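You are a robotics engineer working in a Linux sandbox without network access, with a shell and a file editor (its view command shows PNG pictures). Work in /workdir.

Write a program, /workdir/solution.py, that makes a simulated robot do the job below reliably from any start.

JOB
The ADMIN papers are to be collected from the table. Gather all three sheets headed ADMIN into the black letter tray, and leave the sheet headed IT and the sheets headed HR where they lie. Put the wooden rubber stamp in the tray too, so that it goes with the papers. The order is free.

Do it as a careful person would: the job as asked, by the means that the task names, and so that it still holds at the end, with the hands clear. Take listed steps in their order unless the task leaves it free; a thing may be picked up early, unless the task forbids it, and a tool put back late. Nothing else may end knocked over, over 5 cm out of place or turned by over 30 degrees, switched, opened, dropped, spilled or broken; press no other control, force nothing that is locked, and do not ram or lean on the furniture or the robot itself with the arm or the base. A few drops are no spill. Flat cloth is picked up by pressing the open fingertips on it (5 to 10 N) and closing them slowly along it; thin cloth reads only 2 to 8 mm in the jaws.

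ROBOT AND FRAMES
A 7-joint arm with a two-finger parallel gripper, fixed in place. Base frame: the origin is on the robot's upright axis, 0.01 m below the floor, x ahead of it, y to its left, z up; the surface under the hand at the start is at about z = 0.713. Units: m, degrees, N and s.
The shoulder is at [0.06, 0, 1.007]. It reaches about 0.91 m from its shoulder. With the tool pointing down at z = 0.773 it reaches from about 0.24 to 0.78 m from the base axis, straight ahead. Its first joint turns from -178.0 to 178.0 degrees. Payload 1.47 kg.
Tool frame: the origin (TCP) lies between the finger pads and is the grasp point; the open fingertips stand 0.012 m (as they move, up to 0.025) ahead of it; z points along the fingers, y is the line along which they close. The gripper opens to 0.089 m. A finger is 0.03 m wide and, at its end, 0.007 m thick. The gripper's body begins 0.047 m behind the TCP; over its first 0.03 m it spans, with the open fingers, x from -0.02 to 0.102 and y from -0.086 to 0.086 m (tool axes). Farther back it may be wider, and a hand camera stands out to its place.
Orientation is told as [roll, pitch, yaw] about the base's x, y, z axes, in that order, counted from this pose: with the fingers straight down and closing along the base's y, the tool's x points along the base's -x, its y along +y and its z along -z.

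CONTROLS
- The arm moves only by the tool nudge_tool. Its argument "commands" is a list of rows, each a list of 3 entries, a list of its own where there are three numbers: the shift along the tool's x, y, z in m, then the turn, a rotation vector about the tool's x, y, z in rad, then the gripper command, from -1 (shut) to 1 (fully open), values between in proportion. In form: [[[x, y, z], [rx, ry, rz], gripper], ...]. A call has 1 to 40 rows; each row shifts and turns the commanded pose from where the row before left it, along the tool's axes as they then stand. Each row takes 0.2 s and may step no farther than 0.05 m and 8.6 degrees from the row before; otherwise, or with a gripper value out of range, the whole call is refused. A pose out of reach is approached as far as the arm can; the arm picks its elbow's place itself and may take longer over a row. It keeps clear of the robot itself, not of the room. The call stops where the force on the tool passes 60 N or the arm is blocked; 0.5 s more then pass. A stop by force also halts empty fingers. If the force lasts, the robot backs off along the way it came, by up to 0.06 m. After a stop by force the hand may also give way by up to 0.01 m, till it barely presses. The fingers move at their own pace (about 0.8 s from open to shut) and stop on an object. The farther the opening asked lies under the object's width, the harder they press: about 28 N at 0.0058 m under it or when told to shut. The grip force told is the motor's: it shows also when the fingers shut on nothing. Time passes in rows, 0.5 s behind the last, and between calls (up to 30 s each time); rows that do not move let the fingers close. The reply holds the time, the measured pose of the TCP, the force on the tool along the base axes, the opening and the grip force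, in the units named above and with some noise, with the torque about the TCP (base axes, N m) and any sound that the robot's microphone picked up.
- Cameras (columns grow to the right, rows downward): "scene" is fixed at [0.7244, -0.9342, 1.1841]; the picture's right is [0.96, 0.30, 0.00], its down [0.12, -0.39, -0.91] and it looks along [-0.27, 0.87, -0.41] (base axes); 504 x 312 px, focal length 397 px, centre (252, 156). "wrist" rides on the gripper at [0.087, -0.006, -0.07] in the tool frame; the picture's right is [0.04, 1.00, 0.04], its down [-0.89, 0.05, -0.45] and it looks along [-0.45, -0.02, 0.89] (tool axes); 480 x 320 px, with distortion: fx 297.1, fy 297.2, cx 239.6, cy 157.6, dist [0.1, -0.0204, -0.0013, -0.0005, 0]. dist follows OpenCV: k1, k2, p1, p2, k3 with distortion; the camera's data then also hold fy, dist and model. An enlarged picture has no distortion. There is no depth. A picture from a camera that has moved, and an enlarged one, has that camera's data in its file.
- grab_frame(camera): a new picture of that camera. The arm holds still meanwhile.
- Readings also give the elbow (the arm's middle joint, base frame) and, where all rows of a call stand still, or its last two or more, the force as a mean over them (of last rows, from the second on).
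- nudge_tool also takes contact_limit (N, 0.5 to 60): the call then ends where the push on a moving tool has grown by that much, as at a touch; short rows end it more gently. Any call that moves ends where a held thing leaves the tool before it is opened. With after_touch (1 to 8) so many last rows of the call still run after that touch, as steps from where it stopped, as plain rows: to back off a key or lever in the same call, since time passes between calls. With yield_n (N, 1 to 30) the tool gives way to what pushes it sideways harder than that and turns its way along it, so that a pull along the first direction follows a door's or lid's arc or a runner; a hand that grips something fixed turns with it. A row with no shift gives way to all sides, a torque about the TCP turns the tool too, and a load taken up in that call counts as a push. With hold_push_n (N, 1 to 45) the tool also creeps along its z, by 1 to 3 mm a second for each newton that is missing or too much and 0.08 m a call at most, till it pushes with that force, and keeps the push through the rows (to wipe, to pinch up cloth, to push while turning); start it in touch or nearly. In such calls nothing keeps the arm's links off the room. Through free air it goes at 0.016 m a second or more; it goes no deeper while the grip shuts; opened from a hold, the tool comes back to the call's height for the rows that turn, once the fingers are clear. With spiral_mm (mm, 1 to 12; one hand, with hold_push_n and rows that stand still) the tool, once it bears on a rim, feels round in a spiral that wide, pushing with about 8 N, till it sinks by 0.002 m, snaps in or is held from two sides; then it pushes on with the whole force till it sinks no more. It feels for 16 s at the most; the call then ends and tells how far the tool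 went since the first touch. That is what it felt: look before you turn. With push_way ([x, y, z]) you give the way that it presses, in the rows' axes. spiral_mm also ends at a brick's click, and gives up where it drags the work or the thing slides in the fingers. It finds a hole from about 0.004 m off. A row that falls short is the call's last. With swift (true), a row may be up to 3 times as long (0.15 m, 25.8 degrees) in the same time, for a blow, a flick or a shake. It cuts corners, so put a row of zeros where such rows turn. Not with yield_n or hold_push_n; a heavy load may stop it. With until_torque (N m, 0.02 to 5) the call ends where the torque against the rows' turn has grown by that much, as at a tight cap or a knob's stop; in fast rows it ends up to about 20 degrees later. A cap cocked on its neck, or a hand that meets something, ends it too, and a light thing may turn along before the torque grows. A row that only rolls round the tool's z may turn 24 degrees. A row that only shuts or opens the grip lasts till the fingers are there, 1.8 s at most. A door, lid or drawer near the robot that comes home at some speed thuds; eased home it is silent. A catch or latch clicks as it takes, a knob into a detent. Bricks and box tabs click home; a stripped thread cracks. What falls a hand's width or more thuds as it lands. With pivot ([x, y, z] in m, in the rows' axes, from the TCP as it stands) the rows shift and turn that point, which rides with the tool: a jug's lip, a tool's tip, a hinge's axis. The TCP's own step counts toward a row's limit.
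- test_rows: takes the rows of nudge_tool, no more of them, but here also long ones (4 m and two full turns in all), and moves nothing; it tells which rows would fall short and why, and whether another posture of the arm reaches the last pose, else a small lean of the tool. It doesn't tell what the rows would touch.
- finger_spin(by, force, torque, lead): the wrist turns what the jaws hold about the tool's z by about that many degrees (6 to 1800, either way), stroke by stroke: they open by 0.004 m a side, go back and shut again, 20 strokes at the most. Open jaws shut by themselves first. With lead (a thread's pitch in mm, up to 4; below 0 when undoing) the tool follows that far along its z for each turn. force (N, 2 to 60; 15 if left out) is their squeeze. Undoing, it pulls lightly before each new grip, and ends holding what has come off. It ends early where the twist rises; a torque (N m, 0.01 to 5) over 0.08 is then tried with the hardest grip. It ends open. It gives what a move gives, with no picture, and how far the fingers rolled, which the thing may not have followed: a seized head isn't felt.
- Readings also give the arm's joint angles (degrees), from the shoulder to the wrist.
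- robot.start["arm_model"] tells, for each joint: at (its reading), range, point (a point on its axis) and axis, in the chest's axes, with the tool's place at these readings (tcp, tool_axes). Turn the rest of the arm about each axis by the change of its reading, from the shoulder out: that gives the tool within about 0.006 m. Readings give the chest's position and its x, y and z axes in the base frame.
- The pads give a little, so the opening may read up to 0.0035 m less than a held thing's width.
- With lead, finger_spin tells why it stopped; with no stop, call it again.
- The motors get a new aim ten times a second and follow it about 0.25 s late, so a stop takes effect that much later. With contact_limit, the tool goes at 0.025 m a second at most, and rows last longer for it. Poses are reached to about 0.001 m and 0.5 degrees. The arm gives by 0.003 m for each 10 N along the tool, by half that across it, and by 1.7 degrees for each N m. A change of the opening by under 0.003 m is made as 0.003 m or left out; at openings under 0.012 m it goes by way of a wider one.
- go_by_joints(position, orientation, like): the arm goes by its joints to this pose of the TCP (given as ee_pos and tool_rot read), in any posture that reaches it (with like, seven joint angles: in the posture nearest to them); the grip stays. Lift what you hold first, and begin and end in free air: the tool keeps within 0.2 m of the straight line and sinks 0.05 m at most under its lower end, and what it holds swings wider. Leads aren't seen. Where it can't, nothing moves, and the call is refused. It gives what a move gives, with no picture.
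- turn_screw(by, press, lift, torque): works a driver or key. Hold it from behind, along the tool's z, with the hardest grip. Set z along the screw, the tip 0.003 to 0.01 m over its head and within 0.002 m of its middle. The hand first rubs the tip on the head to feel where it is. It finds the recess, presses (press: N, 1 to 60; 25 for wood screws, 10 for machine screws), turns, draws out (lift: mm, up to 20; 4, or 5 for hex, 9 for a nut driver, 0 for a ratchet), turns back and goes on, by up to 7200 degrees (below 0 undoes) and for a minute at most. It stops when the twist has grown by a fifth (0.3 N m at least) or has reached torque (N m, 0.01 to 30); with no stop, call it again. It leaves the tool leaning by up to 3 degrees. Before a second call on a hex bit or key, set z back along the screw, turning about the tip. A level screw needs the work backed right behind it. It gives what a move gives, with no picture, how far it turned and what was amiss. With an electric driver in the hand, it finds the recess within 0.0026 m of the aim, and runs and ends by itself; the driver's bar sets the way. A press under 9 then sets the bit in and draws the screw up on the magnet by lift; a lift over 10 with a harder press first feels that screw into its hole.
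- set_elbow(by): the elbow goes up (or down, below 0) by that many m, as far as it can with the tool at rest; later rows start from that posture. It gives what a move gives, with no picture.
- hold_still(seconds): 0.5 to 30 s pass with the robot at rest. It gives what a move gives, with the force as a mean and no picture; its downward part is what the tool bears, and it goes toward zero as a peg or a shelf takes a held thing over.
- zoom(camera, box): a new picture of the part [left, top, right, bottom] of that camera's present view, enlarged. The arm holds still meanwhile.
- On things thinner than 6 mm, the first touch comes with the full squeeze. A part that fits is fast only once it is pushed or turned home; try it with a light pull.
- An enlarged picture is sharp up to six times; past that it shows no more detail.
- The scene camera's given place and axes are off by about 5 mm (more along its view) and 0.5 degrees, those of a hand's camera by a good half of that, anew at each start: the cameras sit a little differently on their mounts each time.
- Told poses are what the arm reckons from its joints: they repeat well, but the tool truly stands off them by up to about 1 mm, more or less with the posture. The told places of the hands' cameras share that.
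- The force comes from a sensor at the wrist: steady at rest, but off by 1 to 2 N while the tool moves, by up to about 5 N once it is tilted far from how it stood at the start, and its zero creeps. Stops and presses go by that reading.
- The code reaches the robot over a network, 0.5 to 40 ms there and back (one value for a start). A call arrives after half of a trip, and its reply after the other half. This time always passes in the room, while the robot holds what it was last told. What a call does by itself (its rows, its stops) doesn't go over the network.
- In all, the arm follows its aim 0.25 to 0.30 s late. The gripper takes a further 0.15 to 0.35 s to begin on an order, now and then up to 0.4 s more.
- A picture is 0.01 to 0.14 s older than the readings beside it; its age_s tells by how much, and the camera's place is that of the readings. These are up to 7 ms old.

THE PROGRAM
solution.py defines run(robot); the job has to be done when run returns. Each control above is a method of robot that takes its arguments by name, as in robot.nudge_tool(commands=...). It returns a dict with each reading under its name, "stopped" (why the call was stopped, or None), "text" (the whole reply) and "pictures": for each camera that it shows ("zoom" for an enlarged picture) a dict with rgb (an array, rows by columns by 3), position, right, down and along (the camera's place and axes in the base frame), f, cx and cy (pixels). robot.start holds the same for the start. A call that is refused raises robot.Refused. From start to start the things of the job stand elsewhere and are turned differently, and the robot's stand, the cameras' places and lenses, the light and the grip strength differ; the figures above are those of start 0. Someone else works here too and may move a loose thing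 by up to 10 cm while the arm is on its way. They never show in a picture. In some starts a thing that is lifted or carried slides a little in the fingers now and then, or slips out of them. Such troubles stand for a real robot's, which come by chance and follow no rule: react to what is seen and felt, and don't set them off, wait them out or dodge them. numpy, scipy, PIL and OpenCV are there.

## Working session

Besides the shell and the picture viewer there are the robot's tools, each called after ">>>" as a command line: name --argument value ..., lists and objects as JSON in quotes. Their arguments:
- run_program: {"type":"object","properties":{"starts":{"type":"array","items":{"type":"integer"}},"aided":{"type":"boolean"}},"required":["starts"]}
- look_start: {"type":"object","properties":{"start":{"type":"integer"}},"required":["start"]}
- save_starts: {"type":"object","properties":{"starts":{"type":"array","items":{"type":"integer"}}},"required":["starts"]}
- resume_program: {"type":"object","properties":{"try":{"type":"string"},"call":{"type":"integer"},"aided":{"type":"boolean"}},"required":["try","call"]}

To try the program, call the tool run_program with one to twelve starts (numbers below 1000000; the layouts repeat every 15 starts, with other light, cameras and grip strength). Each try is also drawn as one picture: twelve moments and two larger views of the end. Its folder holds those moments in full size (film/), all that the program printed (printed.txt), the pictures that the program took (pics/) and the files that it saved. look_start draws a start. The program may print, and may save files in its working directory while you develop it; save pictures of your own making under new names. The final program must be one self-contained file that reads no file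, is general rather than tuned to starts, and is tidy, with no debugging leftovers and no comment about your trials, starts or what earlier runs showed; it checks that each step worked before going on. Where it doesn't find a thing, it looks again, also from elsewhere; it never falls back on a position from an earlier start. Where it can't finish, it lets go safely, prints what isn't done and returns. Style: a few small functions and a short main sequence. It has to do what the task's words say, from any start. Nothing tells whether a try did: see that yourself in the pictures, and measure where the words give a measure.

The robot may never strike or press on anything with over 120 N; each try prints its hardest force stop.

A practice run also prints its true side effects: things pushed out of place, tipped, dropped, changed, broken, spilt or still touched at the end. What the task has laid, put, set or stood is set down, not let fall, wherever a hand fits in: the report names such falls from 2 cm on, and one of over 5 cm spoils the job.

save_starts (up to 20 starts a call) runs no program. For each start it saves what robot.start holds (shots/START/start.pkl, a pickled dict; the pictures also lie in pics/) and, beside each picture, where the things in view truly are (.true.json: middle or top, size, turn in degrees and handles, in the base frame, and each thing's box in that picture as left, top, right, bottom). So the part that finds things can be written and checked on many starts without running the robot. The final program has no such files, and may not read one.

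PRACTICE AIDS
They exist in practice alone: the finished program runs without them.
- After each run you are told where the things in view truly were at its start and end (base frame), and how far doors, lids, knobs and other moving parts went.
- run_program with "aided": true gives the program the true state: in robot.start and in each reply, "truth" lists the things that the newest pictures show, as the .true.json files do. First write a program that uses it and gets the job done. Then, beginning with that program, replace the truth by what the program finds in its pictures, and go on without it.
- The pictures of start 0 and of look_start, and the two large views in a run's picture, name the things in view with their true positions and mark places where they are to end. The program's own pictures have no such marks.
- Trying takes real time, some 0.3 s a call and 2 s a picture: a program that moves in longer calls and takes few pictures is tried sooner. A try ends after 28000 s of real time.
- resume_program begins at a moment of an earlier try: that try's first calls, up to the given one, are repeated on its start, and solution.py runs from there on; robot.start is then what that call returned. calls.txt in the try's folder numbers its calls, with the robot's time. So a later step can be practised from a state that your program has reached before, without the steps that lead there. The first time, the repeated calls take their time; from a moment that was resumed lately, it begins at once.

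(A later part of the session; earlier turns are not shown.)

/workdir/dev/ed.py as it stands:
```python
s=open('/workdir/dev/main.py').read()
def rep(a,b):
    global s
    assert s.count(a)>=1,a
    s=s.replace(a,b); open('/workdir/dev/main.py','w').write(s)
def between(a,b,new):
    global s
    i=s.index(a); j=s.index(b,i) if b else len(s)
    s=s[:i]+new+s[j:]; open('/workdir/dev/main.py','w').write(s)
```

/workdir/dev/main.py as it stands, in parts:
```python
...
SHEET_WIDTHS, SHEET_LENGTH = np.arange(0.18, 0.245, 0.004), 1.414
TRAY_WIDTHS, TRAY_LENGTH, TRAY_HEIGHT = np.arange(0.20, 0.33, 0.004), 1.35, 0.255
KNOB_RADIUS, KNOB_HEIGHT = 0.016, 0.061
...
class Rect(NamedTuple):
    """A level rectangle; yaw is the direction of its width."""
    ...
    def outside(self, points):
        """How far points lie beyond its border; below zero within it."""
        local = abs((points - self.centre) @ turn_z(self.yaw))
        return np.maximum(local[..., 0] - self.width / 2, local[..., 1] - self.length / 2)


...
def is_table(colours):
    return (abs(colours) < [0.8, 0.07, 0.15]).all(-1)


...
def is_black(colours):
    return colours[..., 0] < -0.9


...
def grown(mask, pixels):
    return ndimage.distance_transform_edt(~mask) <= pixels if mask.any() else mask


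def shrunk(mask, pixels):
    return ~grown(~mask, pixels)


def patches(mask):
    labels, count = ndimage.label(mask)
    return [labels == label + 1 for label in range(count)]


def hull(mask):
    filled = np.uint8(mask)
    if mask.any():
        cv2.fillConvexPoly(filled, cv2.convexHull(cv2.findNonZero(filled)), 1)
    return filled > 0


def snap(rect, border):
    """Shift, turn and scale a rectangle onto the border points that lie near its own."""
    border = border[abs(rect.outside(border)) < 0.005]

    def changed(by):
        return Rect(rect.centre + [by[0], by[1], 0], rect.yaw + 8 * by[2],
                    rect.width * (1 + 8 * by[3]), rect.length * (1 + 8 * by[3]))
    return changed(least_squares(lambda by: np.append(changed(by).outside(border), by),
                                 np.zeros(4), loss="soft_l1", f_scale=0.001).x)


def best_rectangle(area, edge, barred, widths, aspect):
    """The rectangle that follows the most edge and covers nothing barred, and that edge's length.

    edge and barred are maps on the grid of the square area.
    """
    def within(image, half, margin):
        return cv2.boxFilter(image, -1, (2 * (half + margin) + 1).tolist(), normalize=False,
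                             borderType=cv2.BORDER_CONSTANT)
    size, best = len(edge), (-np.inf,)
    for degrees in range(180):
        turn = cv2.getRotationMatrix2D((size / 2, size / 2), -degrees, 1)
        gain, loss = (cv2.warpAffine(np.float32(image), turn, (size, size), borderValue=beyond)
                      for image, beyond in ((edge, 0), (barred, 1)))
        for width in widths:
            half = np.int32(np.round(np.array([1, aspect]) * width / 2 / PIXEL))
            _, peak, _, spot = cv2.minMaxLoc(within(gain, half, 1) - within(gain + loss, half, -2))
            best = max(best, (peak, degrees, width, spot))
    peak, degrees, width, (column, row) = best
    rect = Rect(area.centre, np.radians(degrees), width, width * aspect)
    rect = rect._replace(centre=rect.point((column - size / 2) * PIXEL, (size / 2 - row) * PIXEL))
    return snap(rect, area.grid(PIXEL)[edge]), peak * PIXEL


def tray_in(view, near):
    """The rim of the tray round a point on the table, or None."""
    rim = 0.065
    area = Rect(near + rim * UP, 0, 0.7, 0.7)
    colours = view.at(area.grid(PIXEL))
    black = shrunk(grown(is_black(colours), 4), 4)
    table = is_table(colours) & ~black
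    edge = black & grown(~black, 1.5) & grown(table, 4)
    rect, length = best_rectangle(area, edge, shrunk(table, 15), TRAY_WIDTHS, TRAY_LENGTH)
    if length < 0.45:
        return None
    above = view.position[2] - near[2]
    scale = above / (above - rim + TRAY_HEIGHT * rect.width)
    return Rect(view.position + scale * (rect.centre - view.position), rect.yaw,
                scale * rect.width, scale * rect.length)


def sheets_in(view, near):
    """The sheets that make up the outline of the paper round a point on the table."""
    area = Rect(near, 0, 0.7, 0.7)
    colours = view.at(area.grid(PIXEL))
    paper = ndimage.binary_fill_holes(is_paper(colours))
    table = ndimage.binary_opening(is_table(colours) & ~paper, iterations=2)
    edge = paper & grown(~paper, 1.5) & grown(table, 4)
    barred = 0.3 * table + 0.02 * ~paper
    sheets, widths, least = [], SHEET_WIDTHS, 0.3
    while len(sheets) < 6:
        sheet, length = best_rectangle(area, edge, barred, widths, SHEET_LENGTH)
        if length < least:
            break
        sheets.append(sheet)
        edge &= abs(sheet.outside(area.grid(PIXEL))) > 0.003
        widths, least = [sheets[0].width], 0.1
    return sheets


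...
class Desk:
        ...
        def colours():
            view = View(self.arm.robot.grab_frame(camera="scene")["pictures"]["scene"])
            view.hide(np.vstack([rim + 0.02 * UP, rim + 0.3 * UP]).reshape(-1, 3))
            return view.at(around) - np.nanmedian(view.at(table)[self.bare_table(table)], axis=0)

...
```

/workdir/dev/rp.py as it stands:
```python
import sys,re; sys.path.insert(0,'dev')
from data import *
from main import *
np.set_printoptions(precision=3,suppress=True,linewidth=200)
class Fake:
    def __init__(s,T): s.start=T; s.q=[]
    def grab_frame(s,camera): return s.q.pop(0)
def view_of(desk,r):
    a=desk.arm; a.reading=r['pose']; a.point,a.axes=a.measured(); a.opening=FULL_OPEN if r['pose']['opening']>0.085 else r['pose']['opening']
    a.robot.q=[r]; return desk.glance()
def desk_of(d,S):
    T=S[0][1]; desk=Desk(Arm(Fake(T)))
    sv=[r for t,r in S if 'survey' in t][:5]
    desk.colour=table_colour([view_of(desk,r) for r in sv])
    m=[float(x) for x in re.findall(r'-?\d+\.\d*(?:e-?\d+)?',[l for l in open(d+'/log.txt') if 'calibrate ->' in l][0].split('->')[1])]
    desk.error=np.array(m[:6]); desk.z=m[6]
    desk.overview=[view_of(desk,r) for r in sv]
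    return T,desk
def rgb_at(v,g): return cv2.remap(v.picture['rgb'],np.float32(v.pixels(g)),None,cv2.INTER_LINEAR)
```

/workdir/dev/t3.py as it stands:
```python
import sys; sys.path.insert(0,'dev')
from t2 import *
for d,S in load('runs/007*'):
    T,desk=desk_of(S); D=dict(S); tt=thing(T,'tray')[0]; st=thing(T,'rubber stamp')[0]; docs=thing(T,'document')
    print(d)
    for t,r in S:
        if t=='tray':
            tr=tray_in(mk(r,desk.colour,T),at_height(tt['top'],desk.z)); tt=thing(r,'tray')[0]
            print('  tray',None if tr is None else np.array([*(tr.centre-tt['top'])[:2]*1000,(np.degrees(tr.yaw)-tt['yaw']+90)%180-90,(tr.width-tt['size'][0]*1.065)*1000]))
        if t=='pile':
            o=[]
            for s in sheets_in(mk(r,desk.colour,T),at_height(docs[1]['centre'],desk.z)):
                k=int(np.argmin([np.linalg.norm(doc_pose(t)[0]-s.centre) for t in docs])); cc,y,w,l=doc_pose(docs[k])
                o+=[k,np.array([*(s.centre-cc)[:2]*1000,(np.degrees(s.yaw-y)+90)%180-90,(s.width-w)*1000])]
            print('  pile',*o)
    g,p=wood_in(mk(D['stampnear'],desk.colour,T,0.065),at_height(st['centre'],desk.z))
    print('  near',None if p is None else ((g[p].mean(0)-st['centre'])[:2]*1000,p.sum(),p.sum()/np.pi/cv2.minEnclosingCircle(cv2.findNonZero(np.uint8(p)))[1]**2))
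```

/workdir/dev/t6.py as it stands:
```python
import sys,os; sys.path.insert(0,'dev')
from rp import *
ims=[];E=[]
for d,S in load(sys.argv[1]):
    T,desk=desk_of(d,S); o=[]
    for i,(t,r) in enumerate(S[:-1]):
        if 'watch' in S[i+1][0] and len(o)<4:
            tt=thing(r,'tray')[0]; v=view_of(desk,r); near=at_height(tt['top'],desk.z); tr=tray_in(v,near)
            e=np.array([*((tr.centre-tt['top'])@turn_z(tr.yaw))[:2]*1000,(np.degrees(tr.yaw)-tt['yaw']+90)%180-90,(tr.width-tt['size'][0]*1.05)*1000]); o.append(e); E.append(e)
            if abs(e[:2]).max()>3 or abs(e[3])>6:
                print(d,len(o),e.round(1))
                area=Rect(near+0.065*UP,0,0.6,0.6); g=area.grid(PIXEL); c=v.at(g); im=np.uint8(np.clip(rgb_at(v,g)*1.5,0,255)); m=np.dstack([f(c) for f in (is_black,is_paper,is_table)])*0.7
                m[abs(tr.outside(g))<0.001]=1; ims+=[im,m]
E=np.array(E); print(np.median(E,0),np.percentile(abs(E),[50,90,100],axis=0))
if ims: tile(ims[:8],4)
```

View /workdir/v/a.png

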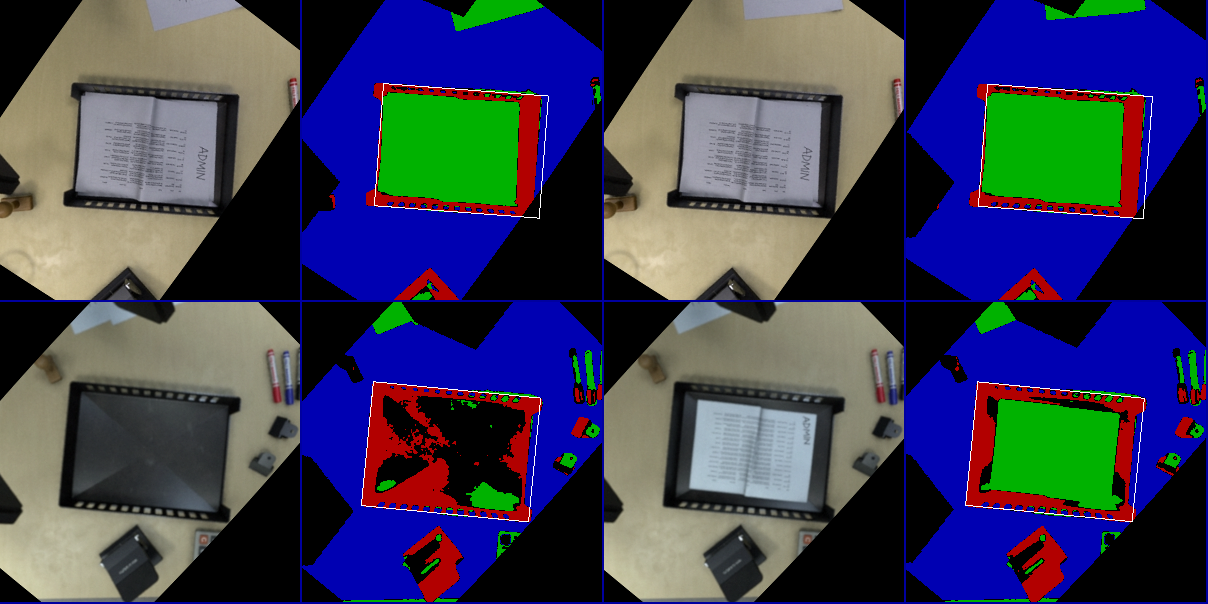

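```bash
cd /workdir && python - <<'E'
import sys; sys.path.insert(0,'dev')
from ed import *
rep('''    black = shrunk(grown(is_black(colours), 4), 4)
    table = is_table(colours) & ~black
    edge = black & grown(~black, 1.5) & grown(table, 4)
    rect, length = best_rectangle(area, edge, shrunk(table, 15), TRAY_WIDTHS, TRAY_LENGTH)
''','''    bodies = ndimage.binary_fill_holes(shrunk(grown(is_black(colours), 4), 4))
    edge = border(bodies)
    for body in patches(bodies):
        edge |= border(hull(body))  # bridges the end that is cut down to a low lip
    edge &= ~grown(np.isnan(colours[..., 0]), 3)
    barred = shrunk(is_table(colours), 15)
    rect, length = best_rectangle(area, edge, barred, TRAY_WIDTHS, TRAY_LENGTH)
''')
rep('''def patches(mask):''','''def border(mask):
    return mask & ~ndimage.minimum_filter(mask, 3)


def patches(mask):''')
rep("paper & grown(~paper, 1.5) & grown(table, 4)","border(paper) & grown(table, 4)")
between("def snap(","def best_rectangle",'''def snap(rect, points):
    """Shift, turn and scale a rectangle onto the points that lie near its border."""
    points = points[abs(rect.outside(points)) < 0.005]

    def changed(by):
        return Rect(rect.centre + [by[0], by[1], 0], rect.yaw + 8 * by[2],
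                    rect.width * (1 + 8 * by[3]), rect.length * (1 + 8 * by[3]))
    return changed(least_squares(lambda by: np.append(changed(by).outside(points), by),
                                 np.zeros(4), loss="soft_l1", f_scale=0.001).x)


''')
rep("np.arange(0.20, 0.33, 0.004)","np.arange(0.208, 0.33, 0.004)")
E
python dev/t6.py 'runs/01[23]*'; python dev/t3.py 2>&1 | grep "tray" | head -5;  sed -i '/wood_in/d; /near.,None/d' dev/t3.py;  python dev/t3.py 2>&1 | grep "tray" | tr '\n' ' '
```

```text
[-0.137  0.407 -0.137 -0.919] [[0.413 0.582 0.228 0.919]
 [1.613 1.871 0.65  1.895]
 [2.024 2.648 0.705 2.607]]
  tray [-1.9  3.6  0.1 -1.5]
  tray [-1.8  3.5  0.1 -1.7]
  tray [-2.3  3.   0.  -0.7]
  tray [-2.2  2.6  0.2 -1. ]
  tray [-1.9  3.4  0.1 -1.3]
  tray [-1.9  3.6  0.1 -1.5]   tray [-1.8  3.5  0.1 -1.7]   tray [-2.3  3.   0.  -0.7]   tray [-2.2  2.6  0.2 -1. ]   tray [-1.9  3.4  0.1 -1.3]   tray [ 1.9 -1.3  0.3 -2.5]   tray [ 1.6 -0.6  0.3 -3.1]   tray [ 2.2 -0.4  0.4 -2.8]   tray [ 1.9 -0.2  0.4 -3.5]   tray [ 1.6 -0.6  0.4 -2.7]   tray [-2.6  1.7 -0.3 -5.2]   tray [-2.9  2.9 -0.3 -5.7]   tray [-1.   0.6 -0.1 -6.1]   tray [-1.6  2.3 -0.3 -7. ]   tray [-2.2  2.4 -0.2 -7.1]   tray [-3.2  0.5  0.1 -6.3]   tray [-2.   0.6  0.1 -5.3]   tray [-4.   0.8  0.  -7.4]   tray [-3.1  1.6  0.1 -7.2]   tray [-2.5 -0.3  0.1 -6.3] 
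```

```bash
cd /workdir && cat dev/main.py
```

```text
"""Gather the three ADMIN sheets and the rubber stamp into the letter tray.

The hand's camera finds everything from above. A sheet is pinched up across its middle, so
that it hangs like a tent and spreads out again as it is lowered. The stamp goes on top.
"""
from itertools import product
from typing import Callable, NamedTuple

import cv2
import numpy as np
from scipy import ndimage
from scipy.optimize import least_squares
from scipy.spatial.transform import Rotation

UP = np.array([0.0, 0.0, 1.0])
TOOL_DOWN = np.diag([-1.0, 1.0, -1.0])

# The robot (m).
SHOULDER = np.array([0.06, 0.0, 1.007])
ARM_SPAN, HAND_LENGTH, WRIST_OFFSET, REACH = 0.643, 0.247, 0.076, 0.88
FULL_OPEN, TIP_LENGTH = 0.089, 0.025

# The things: plausible widths (m), and proportions as multiples of the width.
SHEET_COUNT = 3
SHEET_WIDTHS, SHEET_LENGTH = np.arange(0.18, 0.245, 0.004), 1.414
TRAY_WIDTHS, TRAY_LENGTH, TRAY_HEIGHT = np.arange(0.208, 0.33, 0.004), 1.35, 0.255
KNOB_RADIUS, KNOB_HEIGHT = 0.016, 0.061

# Handling: openings of the jaws, and heights over the table (m).
GRASP_OPEN, EMPTY, ONE_SHEET = 0.06, 0.0006, 0.0027
TRAVEL_HEIGHT, STAMP_TRAVEL, LOW_GRASP = 0.28, 0.165, 0.028

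PIXEL = 0.002  # m, of the maps in which outlines are fitted
ATTEMPTS = 6
PINCH = [0.05]


class Setback(Exception):
    """A step did not go as it should."""


# ---------------------------------------------------------------- geometry

def turn_z(angle):
    return Rotation.from_rotvec(angle * UP).as_matrix()


def polar(point):
    """Bearing and level distance of a point from the shoulder."""
    x, y, _ = point - SHOULDER
    return np.arctan2(y, x), np.hypot(x, y)


def from_polar(bearing, distance, z):
    return at_height(SHOULDER + distance * turn_z(bearing)[:, 0], z)


def at_height(point, z):
    return np.array([point[0], point[1], z])


def apart(one, other):
    return np.linalg.norm((one - other)[:2])


def reach_to(point):
    return apart(point, SHOULDER)


class Rect(NamedTuple):
    """A level rectangle; yaw is the direction of its width."""
    centre: np.ndarray
    yaw: float
    width: float
    length: float

    def point(self, across, along):
        axes = turn_z(self.yaw)
        return (self.centre + np.multiply.outer(across, axes[:, 0])
                + np.multiply.outer(along, axes[:, 1]))

    def grid(self, pixel):
        """Points that cover it, ordered like a picture taken from above."""
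        across = np.arange(-self.width / 2, self.width / 2, pixel)
        along = np.arange(self.length / 2, -self.length / 2, -pixel)
        return self.point(*np.meshgrid(across, along))

    def outside(self, points):
        """How far points lie beyond its border; below zero within it."""
        local = abs((points - self.centre) @ turn_z(self.yaw))
        return np.maximum(local[..., 0] - self.width / 2, local[..., 1] - self.length / 2)


class Knob(NamedTuple):
    """The stamp's knob; yaw is the direction to its foot if the stamp lies, else None."""
    centre: np.ndarray
    yaw: float | None


def hand_yaw(thing):
    """The yaw at which the jaws close across a thing's yaw, with the camera on the far side."""
    least = polar(thing.centre)[0] + np.pi / 2
    return least + (thing.yaw - least) % np.pi


def reaching_pose(target, yaw, offset=(0, 0, 0), pitch=0.0):
    """Pose that puts a point of the tool's frame on target, leaning only as reach demands."""
    bearing = polar(target)[0]
    pitched = TOOL_DOWN @ Rotation.from_euler("y", pitch).as_matrix()
    for lean in np.arange(0, 1.0, 0.005):
        axes = Rotation.from_euler("ZYZ", [bearing, -lean, yaw - bearing]).as_matrix() @ pitched
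        point = target - axes @ offset
        flange = point - HAND_LENGTH * axes[:, 2] - SHOULDER
        aside = np.linalg.norm(np.cross(flange, axes[:, 2])) - WRIST_OFFSET
        if np.hypot(aside, flange @ axes[:, 2]) < ARM_SPAN:
            break
    return point, axes


def polar_pose(point, axes):
    """A pose as bearing, distance, height, roll and two tilts, all told from the shoulder."""
    bearing, distance = polar(point)
    roll, *tilts = Rotation.from_matrix(turn_z(-bearing) @ axes @ TOOL_DOWN).as_euler("zxy")
    return np.array([bearing, distance, point[2], roll % (2 * np.pi), *tilts])


# ---------------------------------------------------------------- the arm

class Arm:
    """The robot, with the pose and the opening that it was last told."""

    def __init__(self, robot):
        self.robot, self.reading = robot, robot.start
        self.point, self.axes = self.measured()
        self.opening = FULL_OPEN

    def measured(self):
        turn = Rotation.from_euler("xyz", self.reading["tool_rot"], degrees=True)
        return np.array(self.reading["ee_pos"]), turn.as_matrix() @ TOOL_DOWN

    def holds(self):
        return self.opening == 0 and self.reading["opening"] > EMPTY

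    def row_to(self, point, axes, opening):
        shift = self.axes.T @ (point - self.point)
        turn = Rotation.from_matrix(self.axes.T @ axes).as_rotvec()
        self.point, self.axes, self.opening = point, axes, opening
        return [shift.tolist(), turn.tolist(), float(2 * opening / FULL_OPEN - 1)]

    def send(self, rows, **options):
        """Run rows; where the tool stays short of their end, go on from where it is."""
        for first in range(0, len(rows), 40):
            self.reading = self.robot.nudge_tool(commands=rows[first:first + 40], **options)
            if self.reading["stopped"]:
                break
        point, axes = self.measured()
        self.point = np.where(abs(point - self.point) > 0.003, point, self.point)
        if Rotation.from_matrix(axes.T @ self.axes).magnitude() > 0.025:
            self.axes = axes

    def rows_to(self, point, axes, step):
        """Rows that lead round the shoulder to a pose, within the range of the wrist's roll."""
        start, end = polar_pose(self.point, self.axes), polar_pose(point, axes)
        roll = np.pi - np.radians(self.reading["joint angles"][6])
        start[3] += 2 * np.pi * np.round((roll - start[3]) / (2 * np.pi))
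        change = end - start
        length = np.linalg.norm(change[:3] * [max(start[1], end[1]), 1, 1])
        turn = abs(change[0]) + abs(change[3]) + np.linalg.norm(change[4:])
        rows = []
        for pose in np.linspace(start, end, int(max(length / step, turn / 0.14)) + 2)[1:]:
            turned = turn_z(pose[0]) @ Rotation.from_euler("zxy", pose[3:]).as_matrix()
            rows.append(self.row_to(from_polar(*pose[:3]), turned @ TOOL_DOWN, self.opening))
        return rows

    def move(self, point, axes, step=0.03):
        """Go to a pose through free air, with whatever the jaws were shut on."""
        self.send(self.rows_to(point, axes, step))
        if self.opening == 0 and not self.holds():
            raise Setback("the jaws are empty")
        if np.linalg.norm(self.point - point) > 0.015:
            raise Setback(f"the arm stopped short: {self.reading['stopped']}")

    def rise(self, z):
        """Go up to a height at least, without turning."""
        if self.point[2] < z - 0.01:
            bearing, _, _, roll, *_ = polar_pose(self.point, self.axes)
            self.move(*reaching_pose(at_height(self.point, z), bearing + roll), step=0.025)

    def swing(self, point, axes):
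        """Go to a high pose by the joints, which keeps the elbow up."""
        bearing, _, _, roll, *_ = np.degrees(polar_pose(point, axes)).tolist()
        angles = Rotation.from_matrix(axes @ TOOL_DOWN).as_euler("xyz", degrees=True)
        try:
            self.reading = self.robot.go_by_joints(
                position=point.tolist(), orientation=angles.tolist(),
                like=[bearing, 10, 0, 80, 0, 70, 180 - roll])
            self.point, self.axes = self.measured() if self.reading["stopped"] else (point, axes)
        except self.robot.Refused:
            self.send(self.rows_to(point, axes, 0.04))

    def feel_down(self, z):
        """Sink gently to a height, and tell whether a touch ended that early."""
        self.send(self.rows_to(at_height(self.point, z), self.axes, 0.003), contact_limit=3)
        return bool(self.reading["stopped"])

    def jaws(self, opening, rows=1, **options):
        openings = np.linspace(self.opening, opening, rows + 1)[1:]
        self.send([self.row_to(self.point, self.axes, each) for each in openings], **options)


# ---------------------------------------------------------------- pictures

class View:
    """A picture with its camera.

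    Its colours are brightness, redness and blueness, on a logarithmic scale and told against
    a reference, which is the table's colour. They are NaN where nothing is seen.
    """

    def __init__(self, picture, reference=0.0):
        smooth = cv2.GaussianBlur(np.float32(picture["rgb"]), (0, 0), 0.8)
        red, green, blue = np.moveaxis(np.log(smooth + 4), -1, 0)
        self.colours = np.dstack([green, red - green, blue - (red + green) / 2])
        self.colours -= reference
        self.picture = picture
        self.correct(np.zeros(6))

    def correct(self, error):
        """Apply a shift and a turn, in the camera's own axes, to its told pose."""
        told = np.column_stack([self.picture[key] for key in ("right", "down", "along")])
        self.position = self.picture["position"] + told @ error[:3]
        self.axes = told @ Rotation.from_rotvec(error[3:]).as_matrix()
        return self

    def pixels(self, points):
        local = (points - self.position) @ self.axes
        x, y = np.clip(np.moveaxis(local, -1, 0)[:2] / np.maximum(local[..., 2], 1e-3), -1.5, 1.5)
        k1, k2, p1, p2, k3 = self.picture.get("dist", np.zeros(5))
        r2 = x * x + y * y
        gain = 1 + r2 * (k1 + r2 * (k2 + r2 * k3))
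        u = x * gain + 2 * p1 * x * y + p2 * (r2 + 2 * x * x)
        v = y * gain + 2 * p2 * x * y + p1 * (r2 + 2 * y * y)
        focal = [self.picture["f"], self.picture.get("fy", self.picture["f"])]
        return np.stack([u, v], -1) * focal + [self.picture["cx"], self.picture["cy"]]

    def hide(self, corners):
        """Mark what lies behind a convex body as unseen."""
        outline = cv2.convexHull(np.int32(self.pixels(corners)))
        cv2.fillConvexPoly(self.colours, outline, (np.nan,) * 3)

    def at(self, grid):
        """Colours seen at a grid of points."""
        return cv2.remap(self.colours, np.float32(self.pixels(grid)), None,
                         cv2.INTER_LINEAR, borderValue=(np.nan,) * 3)


def table_colour(views):
    """The colour of the table, which is the yellowest large surface."""
    colours = np.concatenate([view.colours.reshape(-1, 3) for view in views])
    colour = np.nanpercentile(colours, 10, axis=0)
    for _ in range(3):
        colour = np.median(colours[abs(colours[:, 2] - colour[2]) < 0.1], axis=0)
    return colour


def is_table(colours):
    return (abs(colours) < [0.8, 0.07, 0.15]).all(-1)


def is_clearly_table(colours):
    return is_table(2 * colours)


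def is_paper(colours):
    return (colours[..., 0] > -0.6) & (colours[..., 2] > 0.17)


def is_black(colours):
    return colours[..., 0] < -0.9


def is_wood(colours):
    bright, red, blue = np.moveaxis(colours, -1, 0)
    return (bright > -2) & (red - 0.25 * blue > 0.09) & (red < 0.5) & (blue < 0.15)


def is_clutter(colours):
    return ~(is_table(colours) | is_paper(colours) | is_wood(colours))


class Kind(NamedTuple):
    """How a thing shows in the overview, and from how far it is then measured."""
    name: str
    colour: Callable
    share: float  # of the views that have to agree on the colour
    radius: float
    distance: float


TRAY = Kind("tray", is_black, share=0.5, radius=0.055, distance=0.57)
SHEET = Kind("ADMIN sheet", is_paper, share=1, radius=0.07, distance=0.58)
STAMP = Kind("stamp", is_wood, share=1, radius=0.007, distance=0.43)


def agreed(views, grid, colour, share=1, least=1):
    """Grid points that have a colour in a share of the views that see them."""
    colours = np.array([view.at(grid) for view in views])
    seen = ~np.isnan(colours[..., 0])
    return (colour(colours) & seen).sum(0) >= np.maximum(share * seen.sum(0), least)


def table_height(views, area):
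    """The height, near that of the area, at which the views agree best on where paper lies."""
    def mismatch(z):
        colours = np.array([view.at(area.grid(0.008) + z * UP) for view in views])
        paper = np.where(np.isnan(colours[..., 0]), np.nan, is_paper(colours))
        return np.nanmean(abs(np.diff(paper, axis=0)))
    return area.centre[2] + min(np.arange(-0.16, 0.16, 0.004), key=mismatch)


def calibrate(views, centre):
    """The camera's mounting error and the table's height, from views all round some paper."""
    grid = Rect(centre, 0, 0.55, 0.55).grid(0.003)
    spread = np.array([0.003] * 3 + [0.005] * 3 + [0.01])

    def paper(view, errors):
        colours = view.correct(errors[:6]).at(grid + errors[6] * UP)
        tint = np.clip(colours[..., 2] / 0.2 - 0.35, 0, 1)
        return cv2.GaussianBlur(np.where(colours[..., 0] > -0.7, tint, np.nan), (7, 7), 1.5)

    def residuals(scaled):
        maps = np.array([paper(view, spread * scaled) for view in views])
        return np.append(np.nan_to_num(maps[:-1] - maps[-1]), 0.7 * scaled)

    def slopes(scaled):
        return np.transpose([(residuals(scaled + step) - residuals(scaled - step)) / 0.2
                             for step in 0.1 * np.eye(7)])

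    found = spread * least_squares(residuals, np.zeros(7), slopes, max_nfev=12).x
    return found[:6], centre[2] + found[6]


# ---------------------------------------------------------------- shapes

def grown(mask, pixels):
    return ndimage.distance_transform_edt(~mask) <= pixels if mask.any() else mask


def shrunk(mask, pixels):
    return ~grown(~mask, pixels)


def border(mask):
    return mask & ~ndimage.minimum_filter(mask, 3)


def patches(mask):
    labels, count = ndimage.label(mask)
    return [labels == label + 1 for label in range(count)]


def hull(mask):
    filled = np.uint8(mask)
    if mask.any():
        cv2.fillConvexPoly(filled, cv2.convexHull(cv2.findNonZero(filled)), 1)
    return filled > 0


def snap(rect, points):
    """Shift, turn and scale a rectangle onto the points that lie near its border."""
    points = points[abs(rect.outside(points)) < 0.005]

    def changed(by):
        return Rect(rect.centre + [by[0], by[1], 0], rect.yaw + 8 * by[2],
                    rect.width * (1 + 8 * by[3]), rect.length * (1 + 8 * by[3]))
    return changed(least_squares(lambda by: np.append(changed(by).outside(points), by),
                                 np.zeros(4), loss="soft_l1", f_scale=0.001).x)


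def best_rectangle(area, edge, barred, widths, aspect):
    """The rectangle that follows the most edge and covers nothing barred, and that edge's length.

    edge and barred are maps on the grid of the square area.
    """
    def within(image, half, margin):
        return cv2.boxFilter(image, -1, (2 * (half + margin) + 1).tolist(), normalize=False,
< truncated lines 388-434 >
...ngth = best_rectangle(area, edge, barred, widths, SHEET_LENGTH)
        if length < least:
            break
        sheets.append(sheet)
        edge &= abs(sheet.outside(area.grid(PIXEL))) > 0.003
        widths, least = [sheets[0].width], 0.1
    return sheets


def wood_at(view, grid):
    """Solid patches of wood on a millimetre grid."""
    return grown(shrunk(ndimage.binary_fill_holes(grown(is_wood(view.at(grid)), 2)), 5), 3)


def shows_knob(view, centre):
    grid = Rect(centre, 0, 0.08, 0.08).grid(0.001)
    core = np.linalg.norm(grid - centre, axis=-1) < KNOB_RADIUS / 2
    return wood_at(view, grid)[core].mean() > 0.85


def stamp_in(view, near):
    """The stamp's knob round a point on the table, or None."""
    grid = Rect(near + 0.03 * UP, 0, 0.34, 0.34).grid(0.001)
    found = [(grid[patch].mean(0), patch) for patch in patches(wood_at(view, grid))]
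    for middle, patch in sorted(found, key=lambda pair: apart(pair[0], near)):
        _, radius = cv2.minEnclosingCircle(cv2.findNonZero(np.uint8(patch)))
        if not (25 < radius < 60 and 900 < patch.sum() < 0.72 * np.pi * radius ** 2):
            continue
        if patch.sum() > 0.86 * hull(patch).sum():  # its neck doesn't show
            return Knob(at_height(middle, near[2] + KNOB_HEIGHT), None)
        knob = grid[ndimage.maximum_position(ndimage.distance_transform_edt(patch))]
        x, y, _ = middle - knob
        return Knob(at_height(knob, near[2] + KNOB_RADIUS), np.arctan2(y, x))
    return None


# ---------------------------------------------------------------- print

def ink_on(view, sheet):
    """How much darker than blank paper each square millimetre of a sheet is."""
    bright = view.at(sheet.grid(0.001))[..., 0]
    ink = cv2.morphologyEx(np.nan_to_num(bright, nan=-1), cv2.MORPH_BLACKHAT, np.ones((13, 13)))
    return np.minimum(ink, 0.5) * ~np.isnan(bright)


def strokes(ink):
    return cv2.GaussianBlur(ink, (0, 0), 1.2) - cv2.GaussianBlur(ink, (0, 0), 8)


def heading_match(ink, word):
    """How well, up to 1, a word in capitals matches the writing at either end of a sheet."""
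    letters = cv2.putText(np.zeros((100, 400), np.uint8), word, (10, 80),
                          cv2.FONT_HERSHEY_SIMPLEX, 2.5, 1)
    letters = np.float32(letters[ndimage.find_objects(letters)[0]])
    ends = strokes(np.pad(np.hstack([ink[4:70], np.rot90(ink, 2)[4:70]]), 10))

    def match(width, height, slant):
        scaled = cv2.resize(letters, (width, height), interpolation=cv2.INTER_AREA)
        model = strokes(ndimage.rotate(np.pad(scaled, [(9, 9), (4, 4)]), slant, reshape=False))
        energy = cv2.matchTemplate(ends ** 2, np.ones_like(model), cv2.TM_CCORR) + 0.05
        overlap = cv2.matchTemplate(ends, model / np.linalg.norm(model), cv2.TM_CCORR)
        return np.max(overlap / np.sqrt(energy))
    return max(match(*form) for form in product(range(57, 87, 3), (16, 20), range(-12, 13, 4)))


def covered(ink):
    """Print along the long edges: only that of a sheet on top of this one reaches there."""
    marks = np.maximum(ink[20:-20] - 0.1, 0)
    return max(marks[:, 3:8].mean(), marks[:, -8:-3].mean())


def print_shift(before, after):
    """How far the print on a sheet has moved between two maps of its ink."""
    overlap = cv2.matchTemplate(np.pad(strokes(before), 100), strokes(after), cv2.TM_CCORR)
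    return np.linalg.norm(np.subtract(cv2.minMaxLoc(overlap)[3], 100)) * 0.001


# ---------------------------------------------------------------- looking

class Desk:
    """Looks at the table, and keeps its height and where things were last seen on it."""

    def __init__(self, arm):
        camera = arm.robot.start["pictures"]["wrist"]
        self.arm = arm
        self.lens = arm.axes.T @ (camera["position"] - arm.point)
        self.gaze = arm.axes.T @ (camera["along"] - 0.07 * camera["down"])
        self.colour, self.error = np.zeros(3), np.zeros(6)
        self.z = arm.point[2] - 0.33  # rough, until it is measured
        self.overview, self.last_seen = [], {}

    def area(self, height=0.0):
        return Rect(np.array([0.45, 0, self.z + height]), 0, 1.1, 1.9)

    def glance(self):
        """A view from where the hand is, without its fingers."""
        arm = self.arm
        picture = arm.robot.grab_frame(camera="wrist")["pictures"]["wrist"]
        view = View(picture, self.colour).correct(self.error)
        tip = 0.014 if arm.opening == FULL_OPEN else TIP_LENGTH
        for side in (1, -1):
            sideways = side * (arm.opening / 2 + np.array([-0.003, 0.024]))
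            finger = np.array(list(product((-0.02, 0.019), sideways, (-0.04, tip))))
            view.hide(arm.point + finger @ arm.axes.T)
        return view

    def look(self, spot, distance, roll=None, slant=0.0):
        """A view of a spot on the table, from straight above unless a slant is given."""
        bearing, radius = polar(spot)
        roll = roll or (np.pi if radius > 0.42 else np.pi / 2)
        pitch = np.arctan2(-self.gaze[0], self.gaze[2]) + slant
        self.arm.swing(*reaching_pose(at_height(spot, self.z), bearing + roll,
                                      self.lens + distance * self.gaze, pitch))
        return self.glance()

    def close_up(self, view, sheet):
        """An enlarged view of a sheet that is in the present view."""
        pixels = view.pixels(sheet.grid(0.005)).reshape(-1, 2)
        size = np.array(view.colours.shape[1::-1])
        half = size * min((np.ptp(pixels, axis=0) / size).max() * 0.55, 0.5)
        middle = np.clip(pixels.mean(0), half, size - half)
        box = np.int32([*(middle - half), *(middle + half)]).tolist()
        picture = self.arm.robot.zoom(camera="wrist", box=box)["pictures"]["zoom"]
        return View(picture).correct(self.error)

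    def survey(self, bearings):
        self.overview = [self.look(from_polar(bearing, 0.57, self.z), 0.68, slant=0.15)
                         for bearing in np.radians(bearings)]

    def measure(self):
        """Learn the table's colour and height, and how the camera truly sits on the hand."""
        self.arm.rise(self.z + 0.43)
        self.survey(range(60, -81, -35))
        colour = table_colour(self.overview)
        self.colour += colour
        for view in self.overview:
            view.colours -= colour
        self.z = table_height(self.overview, self.area())
        paper = next(self.search(SHEET), None)
        if paper is None:
            raise Setback("no paper is to be seen")
        views = [self.look(paper, 0.5, roll, -0.4) for roll in np.radians([60, 300])]
        self.error, self.z = calibrate(self.overview + views + [self.look(paper, 0.56)], paper)

    def bare_table(self, grid):
        """Where the overview shows the table top."""
        bare = agreed(self.overview, grid, is_clearly_table, share=0.5)
        return max(patches(shrunk(bare, 2)), key=np.sum, default=bare)

    def spots(self, kind):
        """Where the overview shows patches of a kind on the table, the nearest first."""
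        grid = self.area().grid(0.004)
        found = shrunk(grown(agreed(self.overview, grid, kind.colour, kind.share), 2), 2)
        found = ndimage.binary_fill_holes(found & hull(self.bare_table(grid)))
        spots = [grid[core].mean(0) for core in patches(shrunk(found, kind.radius / 0.004))]
        return sorted((spot for spot in spots if reach_to(spot) < REACH), key=reach_to)

    def search(self, kind):
        """Places to look for a thing: where it was seen last, then those of a new overview."""
        yield from [self.last_seen[kind]] if kind in self.last_seen else self.spots(kind)
        self.survey(range(-90, 91, 30))
        yield from self.spots(kind)

    def find(self, kind, detect):
        """Search for a thing, and measure it from straight above."""
        for spot in self.search(kind):
            for _ in range(3):
                spot = at_height(spot, self.z)
                thing = detect(self.look(spot, kind.distance), spot)
                if thing is None:
                    break
                if apart(thing.centre, spot) < 0.02 + kind.radius / 2:
                    self.last_seen[kind] = thing.centre
                    return thing
                spot = thing.centre
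        raise Setback(f"no {kind.name} is to be seen")

    def find_sheet(self, tray):
        """The uppermost ADMIN sheet outside the tray, and the ink on it."""
        def uppermost(view, near):
            sheets = [sheet for sheet in sheets_in(view, near) if tray.outside(sheet.centre) > 0]
            read = [(sheet, ink_on(self.close_up(view, sheet), sheet)) for sheet in sheets]
            for sheet, ink in sorted(read, key=lambda pair: covered(pair[1])):
                if heading_match(ink, "ADMIN") > 0.58:
                    inks.append(ink)
                    return sheet
            return None
        inks = []
        return self.find(SHEET, uppermost), inks[-1]

    def clear_yaw(self, knob, tray):
        """The yaw that keeps the hand's camera off tall things, and its fingers off the tray."""
        grid = np.vstack([Rect(at_height(knob, self.z + height), 0, 0.5, 0.5).grid(0.004)
                          for height in np.arange(0.09, 0.25, 0.02)])
        tall = grid[shrunk(agreed(self.overview, grid, is_clutter, least=2), 1)]
        tall = tall[tray.outside(tall) > 0.04]

        def crowding(yaw):
            hand = Rect(knob, yaw, 0, 0)
            to_camera = np.linalg.norm((tall - hand.point(-0.1, 0))[:, :2], axis=1)
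            overlap = max(0.02 - tray.outside(hand.point(0, [-0.04, 0.04])).min(), 0)
            return overlap, np.exp(-to_camera / 0.02).sum()
        return min(polar(knob)[0] + np.radians([180, 150, 210, 120, 240, 90, 270]), key=crowding)

    def watch(self, tray):
        """A function that tells by the scene camera how much has changed round the tray since."""
        def colours():
            view = View(self.arm.robot.grab_frame(camera="scene")["pictures"]["scene"])
            view.hide(np.vstack([rim + 0.02 * UP, rim + 0.3 * UP]).reshape(-1, 3))
            return view.at(around) - np.nanmedian(view.at(table)[self.bare_table(table)], axis=0)

        def change():
            both = np.array([before, colours()])
            changed = (is_black(both) & is_table(both[::-1])).any(0)
            changed &= np.ptp(both[..., 0], axis=0) > 0.7
            return shrunk(changed, 1).mean()
        table, rim = self.area().grid(0.004), tray.grid(0.01)
        around = Rect(at_height(tray.centre, self.z + 0.03), tray.yaw,
                      tray.width + 0.15, tray.length + 0.15).grid(PIXEL)
        before = colours()
        return change


# ---------------------------------------------------------------- the job

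def hover(arm, desk, point, yaw, opening=GRASP_OPEN):
    """Come down to a point from above, with the jaws ready to grasp."""
    arm.swing(*reaching_pose(at_height(point, desk.z + TRAVEL_HEIGHT + 0.03), yaw))
    arm.opening = opening
    arm.move(*reaching_pose(point, yaw))


def let_go(arm, desk):
    """Set down by touch whatever the jaws hold, and lift the open hand clear."""
    if arm.holds():
        arm.feel_down(desk.z + LOW_GRASP)
    if arm.opening == 0:
        arm.jaws(GRASP_OPEN, 4)
    arm.rise(desk.z + TRAVEL_HEIGHT + 0.03)
    if arm.opening < FULL_OPEN:
        arm.jaws(FULL_OPEN)


def pinch_sheet(arm, desk, sheet, ink):
    hover(arm, desk, sheet.centre + 0.04 * UP, hand_yaw(sheet), PINCH[0])
    PINCH[0] += 0.005
    if print_shift(ink, ink_on(desk.glance(), sheet)) > 0.012:
        raise Setback("the sheet has moved")
    if not arm.feel_down(desk.z):
        raise Setback("the fingers met nothing")
    arm.jaws(arm.opening, 3, hold_push_n=6)
    arm.jaws(0, 12, hold_push_n=6)
    arm.rise(desk.z + TRAVEL_HEIGHT)


def spread_sheet(arm, desk, place, heights):
    """Lower a hanging sheet through some heights, with its lowest part over a place's middle."""
    for height in heights:
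        hang = np.clip(height - 0.04, TIP_LENGTH, 0.13)
        target = at_height(place.centre, desk.z + height - hang)
        arm.move(*reaching_pose(target, hand_yaw(place), hang * UP),
                 step=0.03 if height > 0.16 else 0.015)


def file_sheet(arm, desk):
    """Move the uppermost ADMIN sheet into the tray."""
    tray = desk.find(TRAY, tray_in)
    tray_change = desk.watch(tray)
    sheet, ink = desk.find_sheet(tray)
    pinch_sheet(arm, desk, sheet, ink)
    spread_sheet(arm, desk, tray, [TRAVEL_HEIGHT])
    PINCH[0] = 0.05
    place = sheet if tray_change() > 0.008 else tray
    spread_sheet(arm, desk, place, [TRAVEL_HEIGHT, 0.17, 0.036])
    arm.jaws(GRASP_OPEN + 0.01, 6)
    let_go(arm, desk)
    if place is sheet:
        raise Setback("the tray has moved")


def file_stamp(arm, desk):
    """Stand the stamp on the sheets, in the nearer half of the tray."""
    tray = desk.find(TRAY, tray_in)
    tray_change = desk.watch(tray)
    stamp = desk.find(STAMP, stamp_in)
    knob = stamp.centre
    if tray.outside(knob) < -0.01:
        return
    yaw = desk.clear_yaw(knob, tray) if stamp.yaw is None else hand_yaw(stamp)
    hover(arm, desk, knob + 0.07 * UP, yaw)
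    if not shows_knob(desk.glance(), knob):
        raise Setback("the stamp has moved")
    if arm.feel_down(max(knob[2] - 0.005, desk.z + LOW_GRASP)) and arm.point[2] > knob[2] + 0.02:
        raise Setback("something is in the fingers' way")
    arm.jaws(0)
    arm.rise(desk.z + STAMP_TRAVEL)
    lifted = arm.point, arm.axes
    spot = min((tray.point(0, along) for along in (0.06, -0.06)), key=reach_to)
    yaw += polar(spot)[0] - polar(knob)[0]
    arm.move(*reaching_pose(at_height(spot, arm.point[2]), yaw))
    if tray_change() > 0.02:
        arm.move(*lifted)
        raise Setback("the tray has moved")
    arm.move(*reaching_pose(at_height(spot, desk.z + KNOB_HEIGHT + 0.04), yaw), step=0.02)
    let_go(arm, desk)
    desk.last_seen[STAMP] = spot
    if tray.outside(desk.find(STAMP, stamp_in).centre) > -0.01:
        raise Setback("the stamp is not in the tray")


def persist(step, arm, desk):
    """Try a step till it works, and tell whether it did."""
    for _ in range(ATTEMPTS):
        try:
            try:
                step(arm, desk)
                return True
            finally:
                let_go(arm, desk)
        except (Setback, arm.robot.Refused) as setback:
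            print(f"Setback: {setback}.")
    return False


def run(robot):
    arm = Arm(robot)
    desk = Desk(arm)
    if not persist(lambda *_: desk.measure(), arm, desk):
        print("Not done: the papers were not found, so nothing is in the tray.")
        return
    for filed in range(SHEET_COUNT):
        if not persist(file_sheet, arm, desk):
            print(f"Not done: {SHEET_COUNT - filed} of the ADMIN sheets.")
            break
    if not persist(file_stamp, arm, desk):
        print("Not done: the rubber stamp.")
```

```bash
cd /workdir && cat dev/tail.py dev/mk.sh dev/ed.py dev/rp.py dev/lays.py; ls runs | tail -30; ls dev
```

```text
# ======== development logging
import time as _time, pickle as _pickle, traceback as _tb, sys as _sys
_T0 = _time.time(); _SHOTS = []
np.set_printoptions(precision=4, suppress=True, linewidth=200)
def _log(*a):
    with open('log.txt', 'a') as f: print(f"[{_time.time()-_T0:5.0f}]", *a, file=f)
def _doc(t):
    oc = np.array(t["own_corners"]); L = oc[3] - oc[0] + oc[2] - oc[1]; W = oc[1] - oc[0] + oc[2] - oc[3]
    return f"doc {oc.mean(0)} top {t['top_z']} yaw {np.degrees(np.arctan2(L[1], L[0]))-90:.1f} w {np.linalg.norm(W)/2:.3f} l {np.linalg.norm(L)/2:.3f} open {t.get('lies_open')}"
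class _Proxy:
    def __init__(s, robot): s.r = robot; s.start = robot.start; s.Refused = robot.Refused; s.n = 0; s.last = robot.start; s.seen = set()
    def __getattr__(s, name):
        def call(**kw):
            who = "/".join(f.name for f in _tb.extract_stack()[:-1] if f.filename == _tb.extract_stack()[-1].filename and f.name not in ("run", "persist", "send", "w", "<lambda>"))
            try: r = getattr(s.r, name)(**kw)
            except s.r.Refused as e:
                _log("REFUSED", who, name, str(e)[:200]); raise
            s.n += 1
            if "ee_pos" in r:
                s.last = r
                _log(f"#{s.n} {who} n={len(kw.get('commands', []))} t={r['clock']} p={r['ee_pos']} r={r['tool_rot']} F={r.get('mean force', r['force'])} o={r['opening']} J={np.round(r['joint angles']).astype(int).tolist()}", ("STOP " + r['stopped'][:120]) if r['stopped'] else "", {k: v for k, v in r.items() if 'sound' in k or 'hear' in k} or '')
            else:
                _log(f"#{s.n} {who} {name} {kw} shot {len(_SHOTS)}")
                _SHOTS.append((who, dict(r, pose={k: s.last[k] for k in ("ee_pos", "tool_rot", "opening")})))
                for t in r.get("truth", []):
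                    try: line = _doc(t) if t["name"] == "document" else f"{t['name']} {t.get('centre', t.get('top'))} yaw {t['yaw']} tilt {t.get('tilt')} {t['size']}" if t["name"] in ("rubber stamp", "tray") else None
                    except Exception: line = str(t)
                    if line and line not in s.seen: s.seen.add(line); _log("        TRUE", line)
            return r
        return call
def _wrap(owner, name):
    f = owner[name] if isinstance(owner, dict) else getattr(owner, name)
    def w(*a, **k):
        r = f(*a, **k); _log("    ", name, "->", str(r).replace("np.float64", "").replace("array", "")); return r
    owner.__setitem__(name, w) if isinstance(owner, dict) else setattr(owner, name, w)
Rect.__repr__ = lambda r: f"R({r.centre} {None if r.yaw is None else round(float(np.degrees(r.yaw)),1)} {r.width:.3f})"
for _n in "table_height calibrate tray_in sheets_in stamp_in heading_match covered print_shift overhang".split():
    if _n in globals(): _wrap(globals(), _n)
for _n in "spots clear_yaw".split():
    if hasattr(Desk, _n): _wrap(Desk, _n)
_init = Setback.__init__
Setback.__init__ = lambda s, m: (_log("SETBACK", m), _init(s, m))[1]
_run = run
def run(robot):
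    _SHOTS.append(("start", robot.start))
    try: _run(_Proxy(robot))
    except Exception: _log(_tb.format_exc()); raise
    finally: _pickle.dump(_SHOTS, open("shots.pkl", "wb"))
cd /workdir; cat dev/main.py dev/tail.py $1 > solution.py; python -c "import solution"
s=open('/workdir/dev/main.py').read()
def rep(a,b):
    global s
    assert s.count(a)>=1,a
    s=s.replace(a,b); open('/workdir/dev/main.py','w').write(s)
def between(a,b,new):
    global s
    i=s.index(a); j=s.index(b,i) if b else len(s)
    s=s[:i]+new+s[j:]; open('/workdir/dev/main.py','w').write(s)
import sys,re; sys.path.insert(0,'dev')
from data import *
from main import *
np.set_printoptions(precision=3,suppress=True,linewidth=200)
class Fake:
    def __init__(s,T): s.start=T; s.q=[]
    def grab_frame(s,camera): return s.q.pop(0)
def view_of(desk,r):
    a=desk.arm; a.reading=r['pose']; a.point,a.axes=a.measured(); a.opening=FULL_OPEN if r['pose']['opening']>0.085 else r['pose']['opening']
    a.robot.q=[r]; return desk.glance()
def desk_of(d,S):
    T=S[0][1]; desk=Desk(Arm(Fake(T)))
    sv=[r for t,r in S if 'survey' in t][:5]
    desk.colour=table_colour([view_of(desk,r) for r in sv])
    m=[float(x) for x in re.findall(r'-?\d+\.\d*(?:e-?\d+)?',[l for l in open(d+'/log.txt') if 'calibrate ->' in l][0].split('->')[1])]
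    desk.error=np.array(m[:6]); desk.z=m[6]
    desk.overview=[view_of(desk,r) for r in sv]
    return T,desk
def rgb_at(v,g): return cv2.remap(v.picture['rgb'],np.float32(v.pixels(g)),None,cv2.INTER_LINEAR)
import sys; sys.path.insert(0,'dev')
from data import *
for d,S in load(sys.argv[1]):
    tt=thing(S[0][1],'tray')[0]; last=None
    print(d,tt['size'],np.round(doc_pose(thing(S[0][1],'document')[0])[2:],3))
    for t,r in S:
        if 'look' not in t: continue
        tt=(thing(r,'tray')+[tt])[0]; y=np.radians(tt['yaw']); R=np.array([[np.cos(y),-np.sin(y)],[np.sin(y),np.cos(y)]])
        o=[]
        for h in thing(r,'document'):
            c,yy,w,l=doc_pose(h); p=(c-tt['top'])[:2]@R
            if (abs(p)<np.array(tt['size'])/2).all():
                oc=(np.array(h['own_corners'])-tt['top']); out=(abs(oc[:,:2]@R)-np.array(tt['size'])/2).max()
                o.append('(%+3.0f %+3.0f %+3.0f° out%+3.0f top%2.0f %3.0f%%)'%(*p*1000,(np.degrees(yy-y)+90)%180-90,out*1000,(h['top_z']-tt['top'][2])*1000,h['lies_open']*100))
        if o and (last is None or len(o)>len(last) or (len(o)==3 and r is S[-1][1])): print('   ',*o); last=o
008_start15
008_start16
008_start18
008_start19
008_start20
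008_start21
008_start23
008_start24
008_start25
008_start26
008_start27
008_start28
012_start105
012_start107
012_start109
012_start112
012_start125
012_start136
012_start149
012_start155
013_start105
013_start109
013_start136
013_start155
013_start3003
013_start4011
013_start5018
013_start6009
013_start7015
013_start8021
base.py
c1.py
c2.py
data.py
e1.py
e2.py
e3.py
e4.py
e5.py
ed.py
ends.py
held.py
lays.py
main.py
mk.sh
mont.py
p1_arm.py
p2_see.py
rp.py
t1.py
t2.py
t3.py
t4.py
t5.py
t6.py
tail.py
trace.py
v1.py
v2.py
v3.py
v4.py
zooms.py
```

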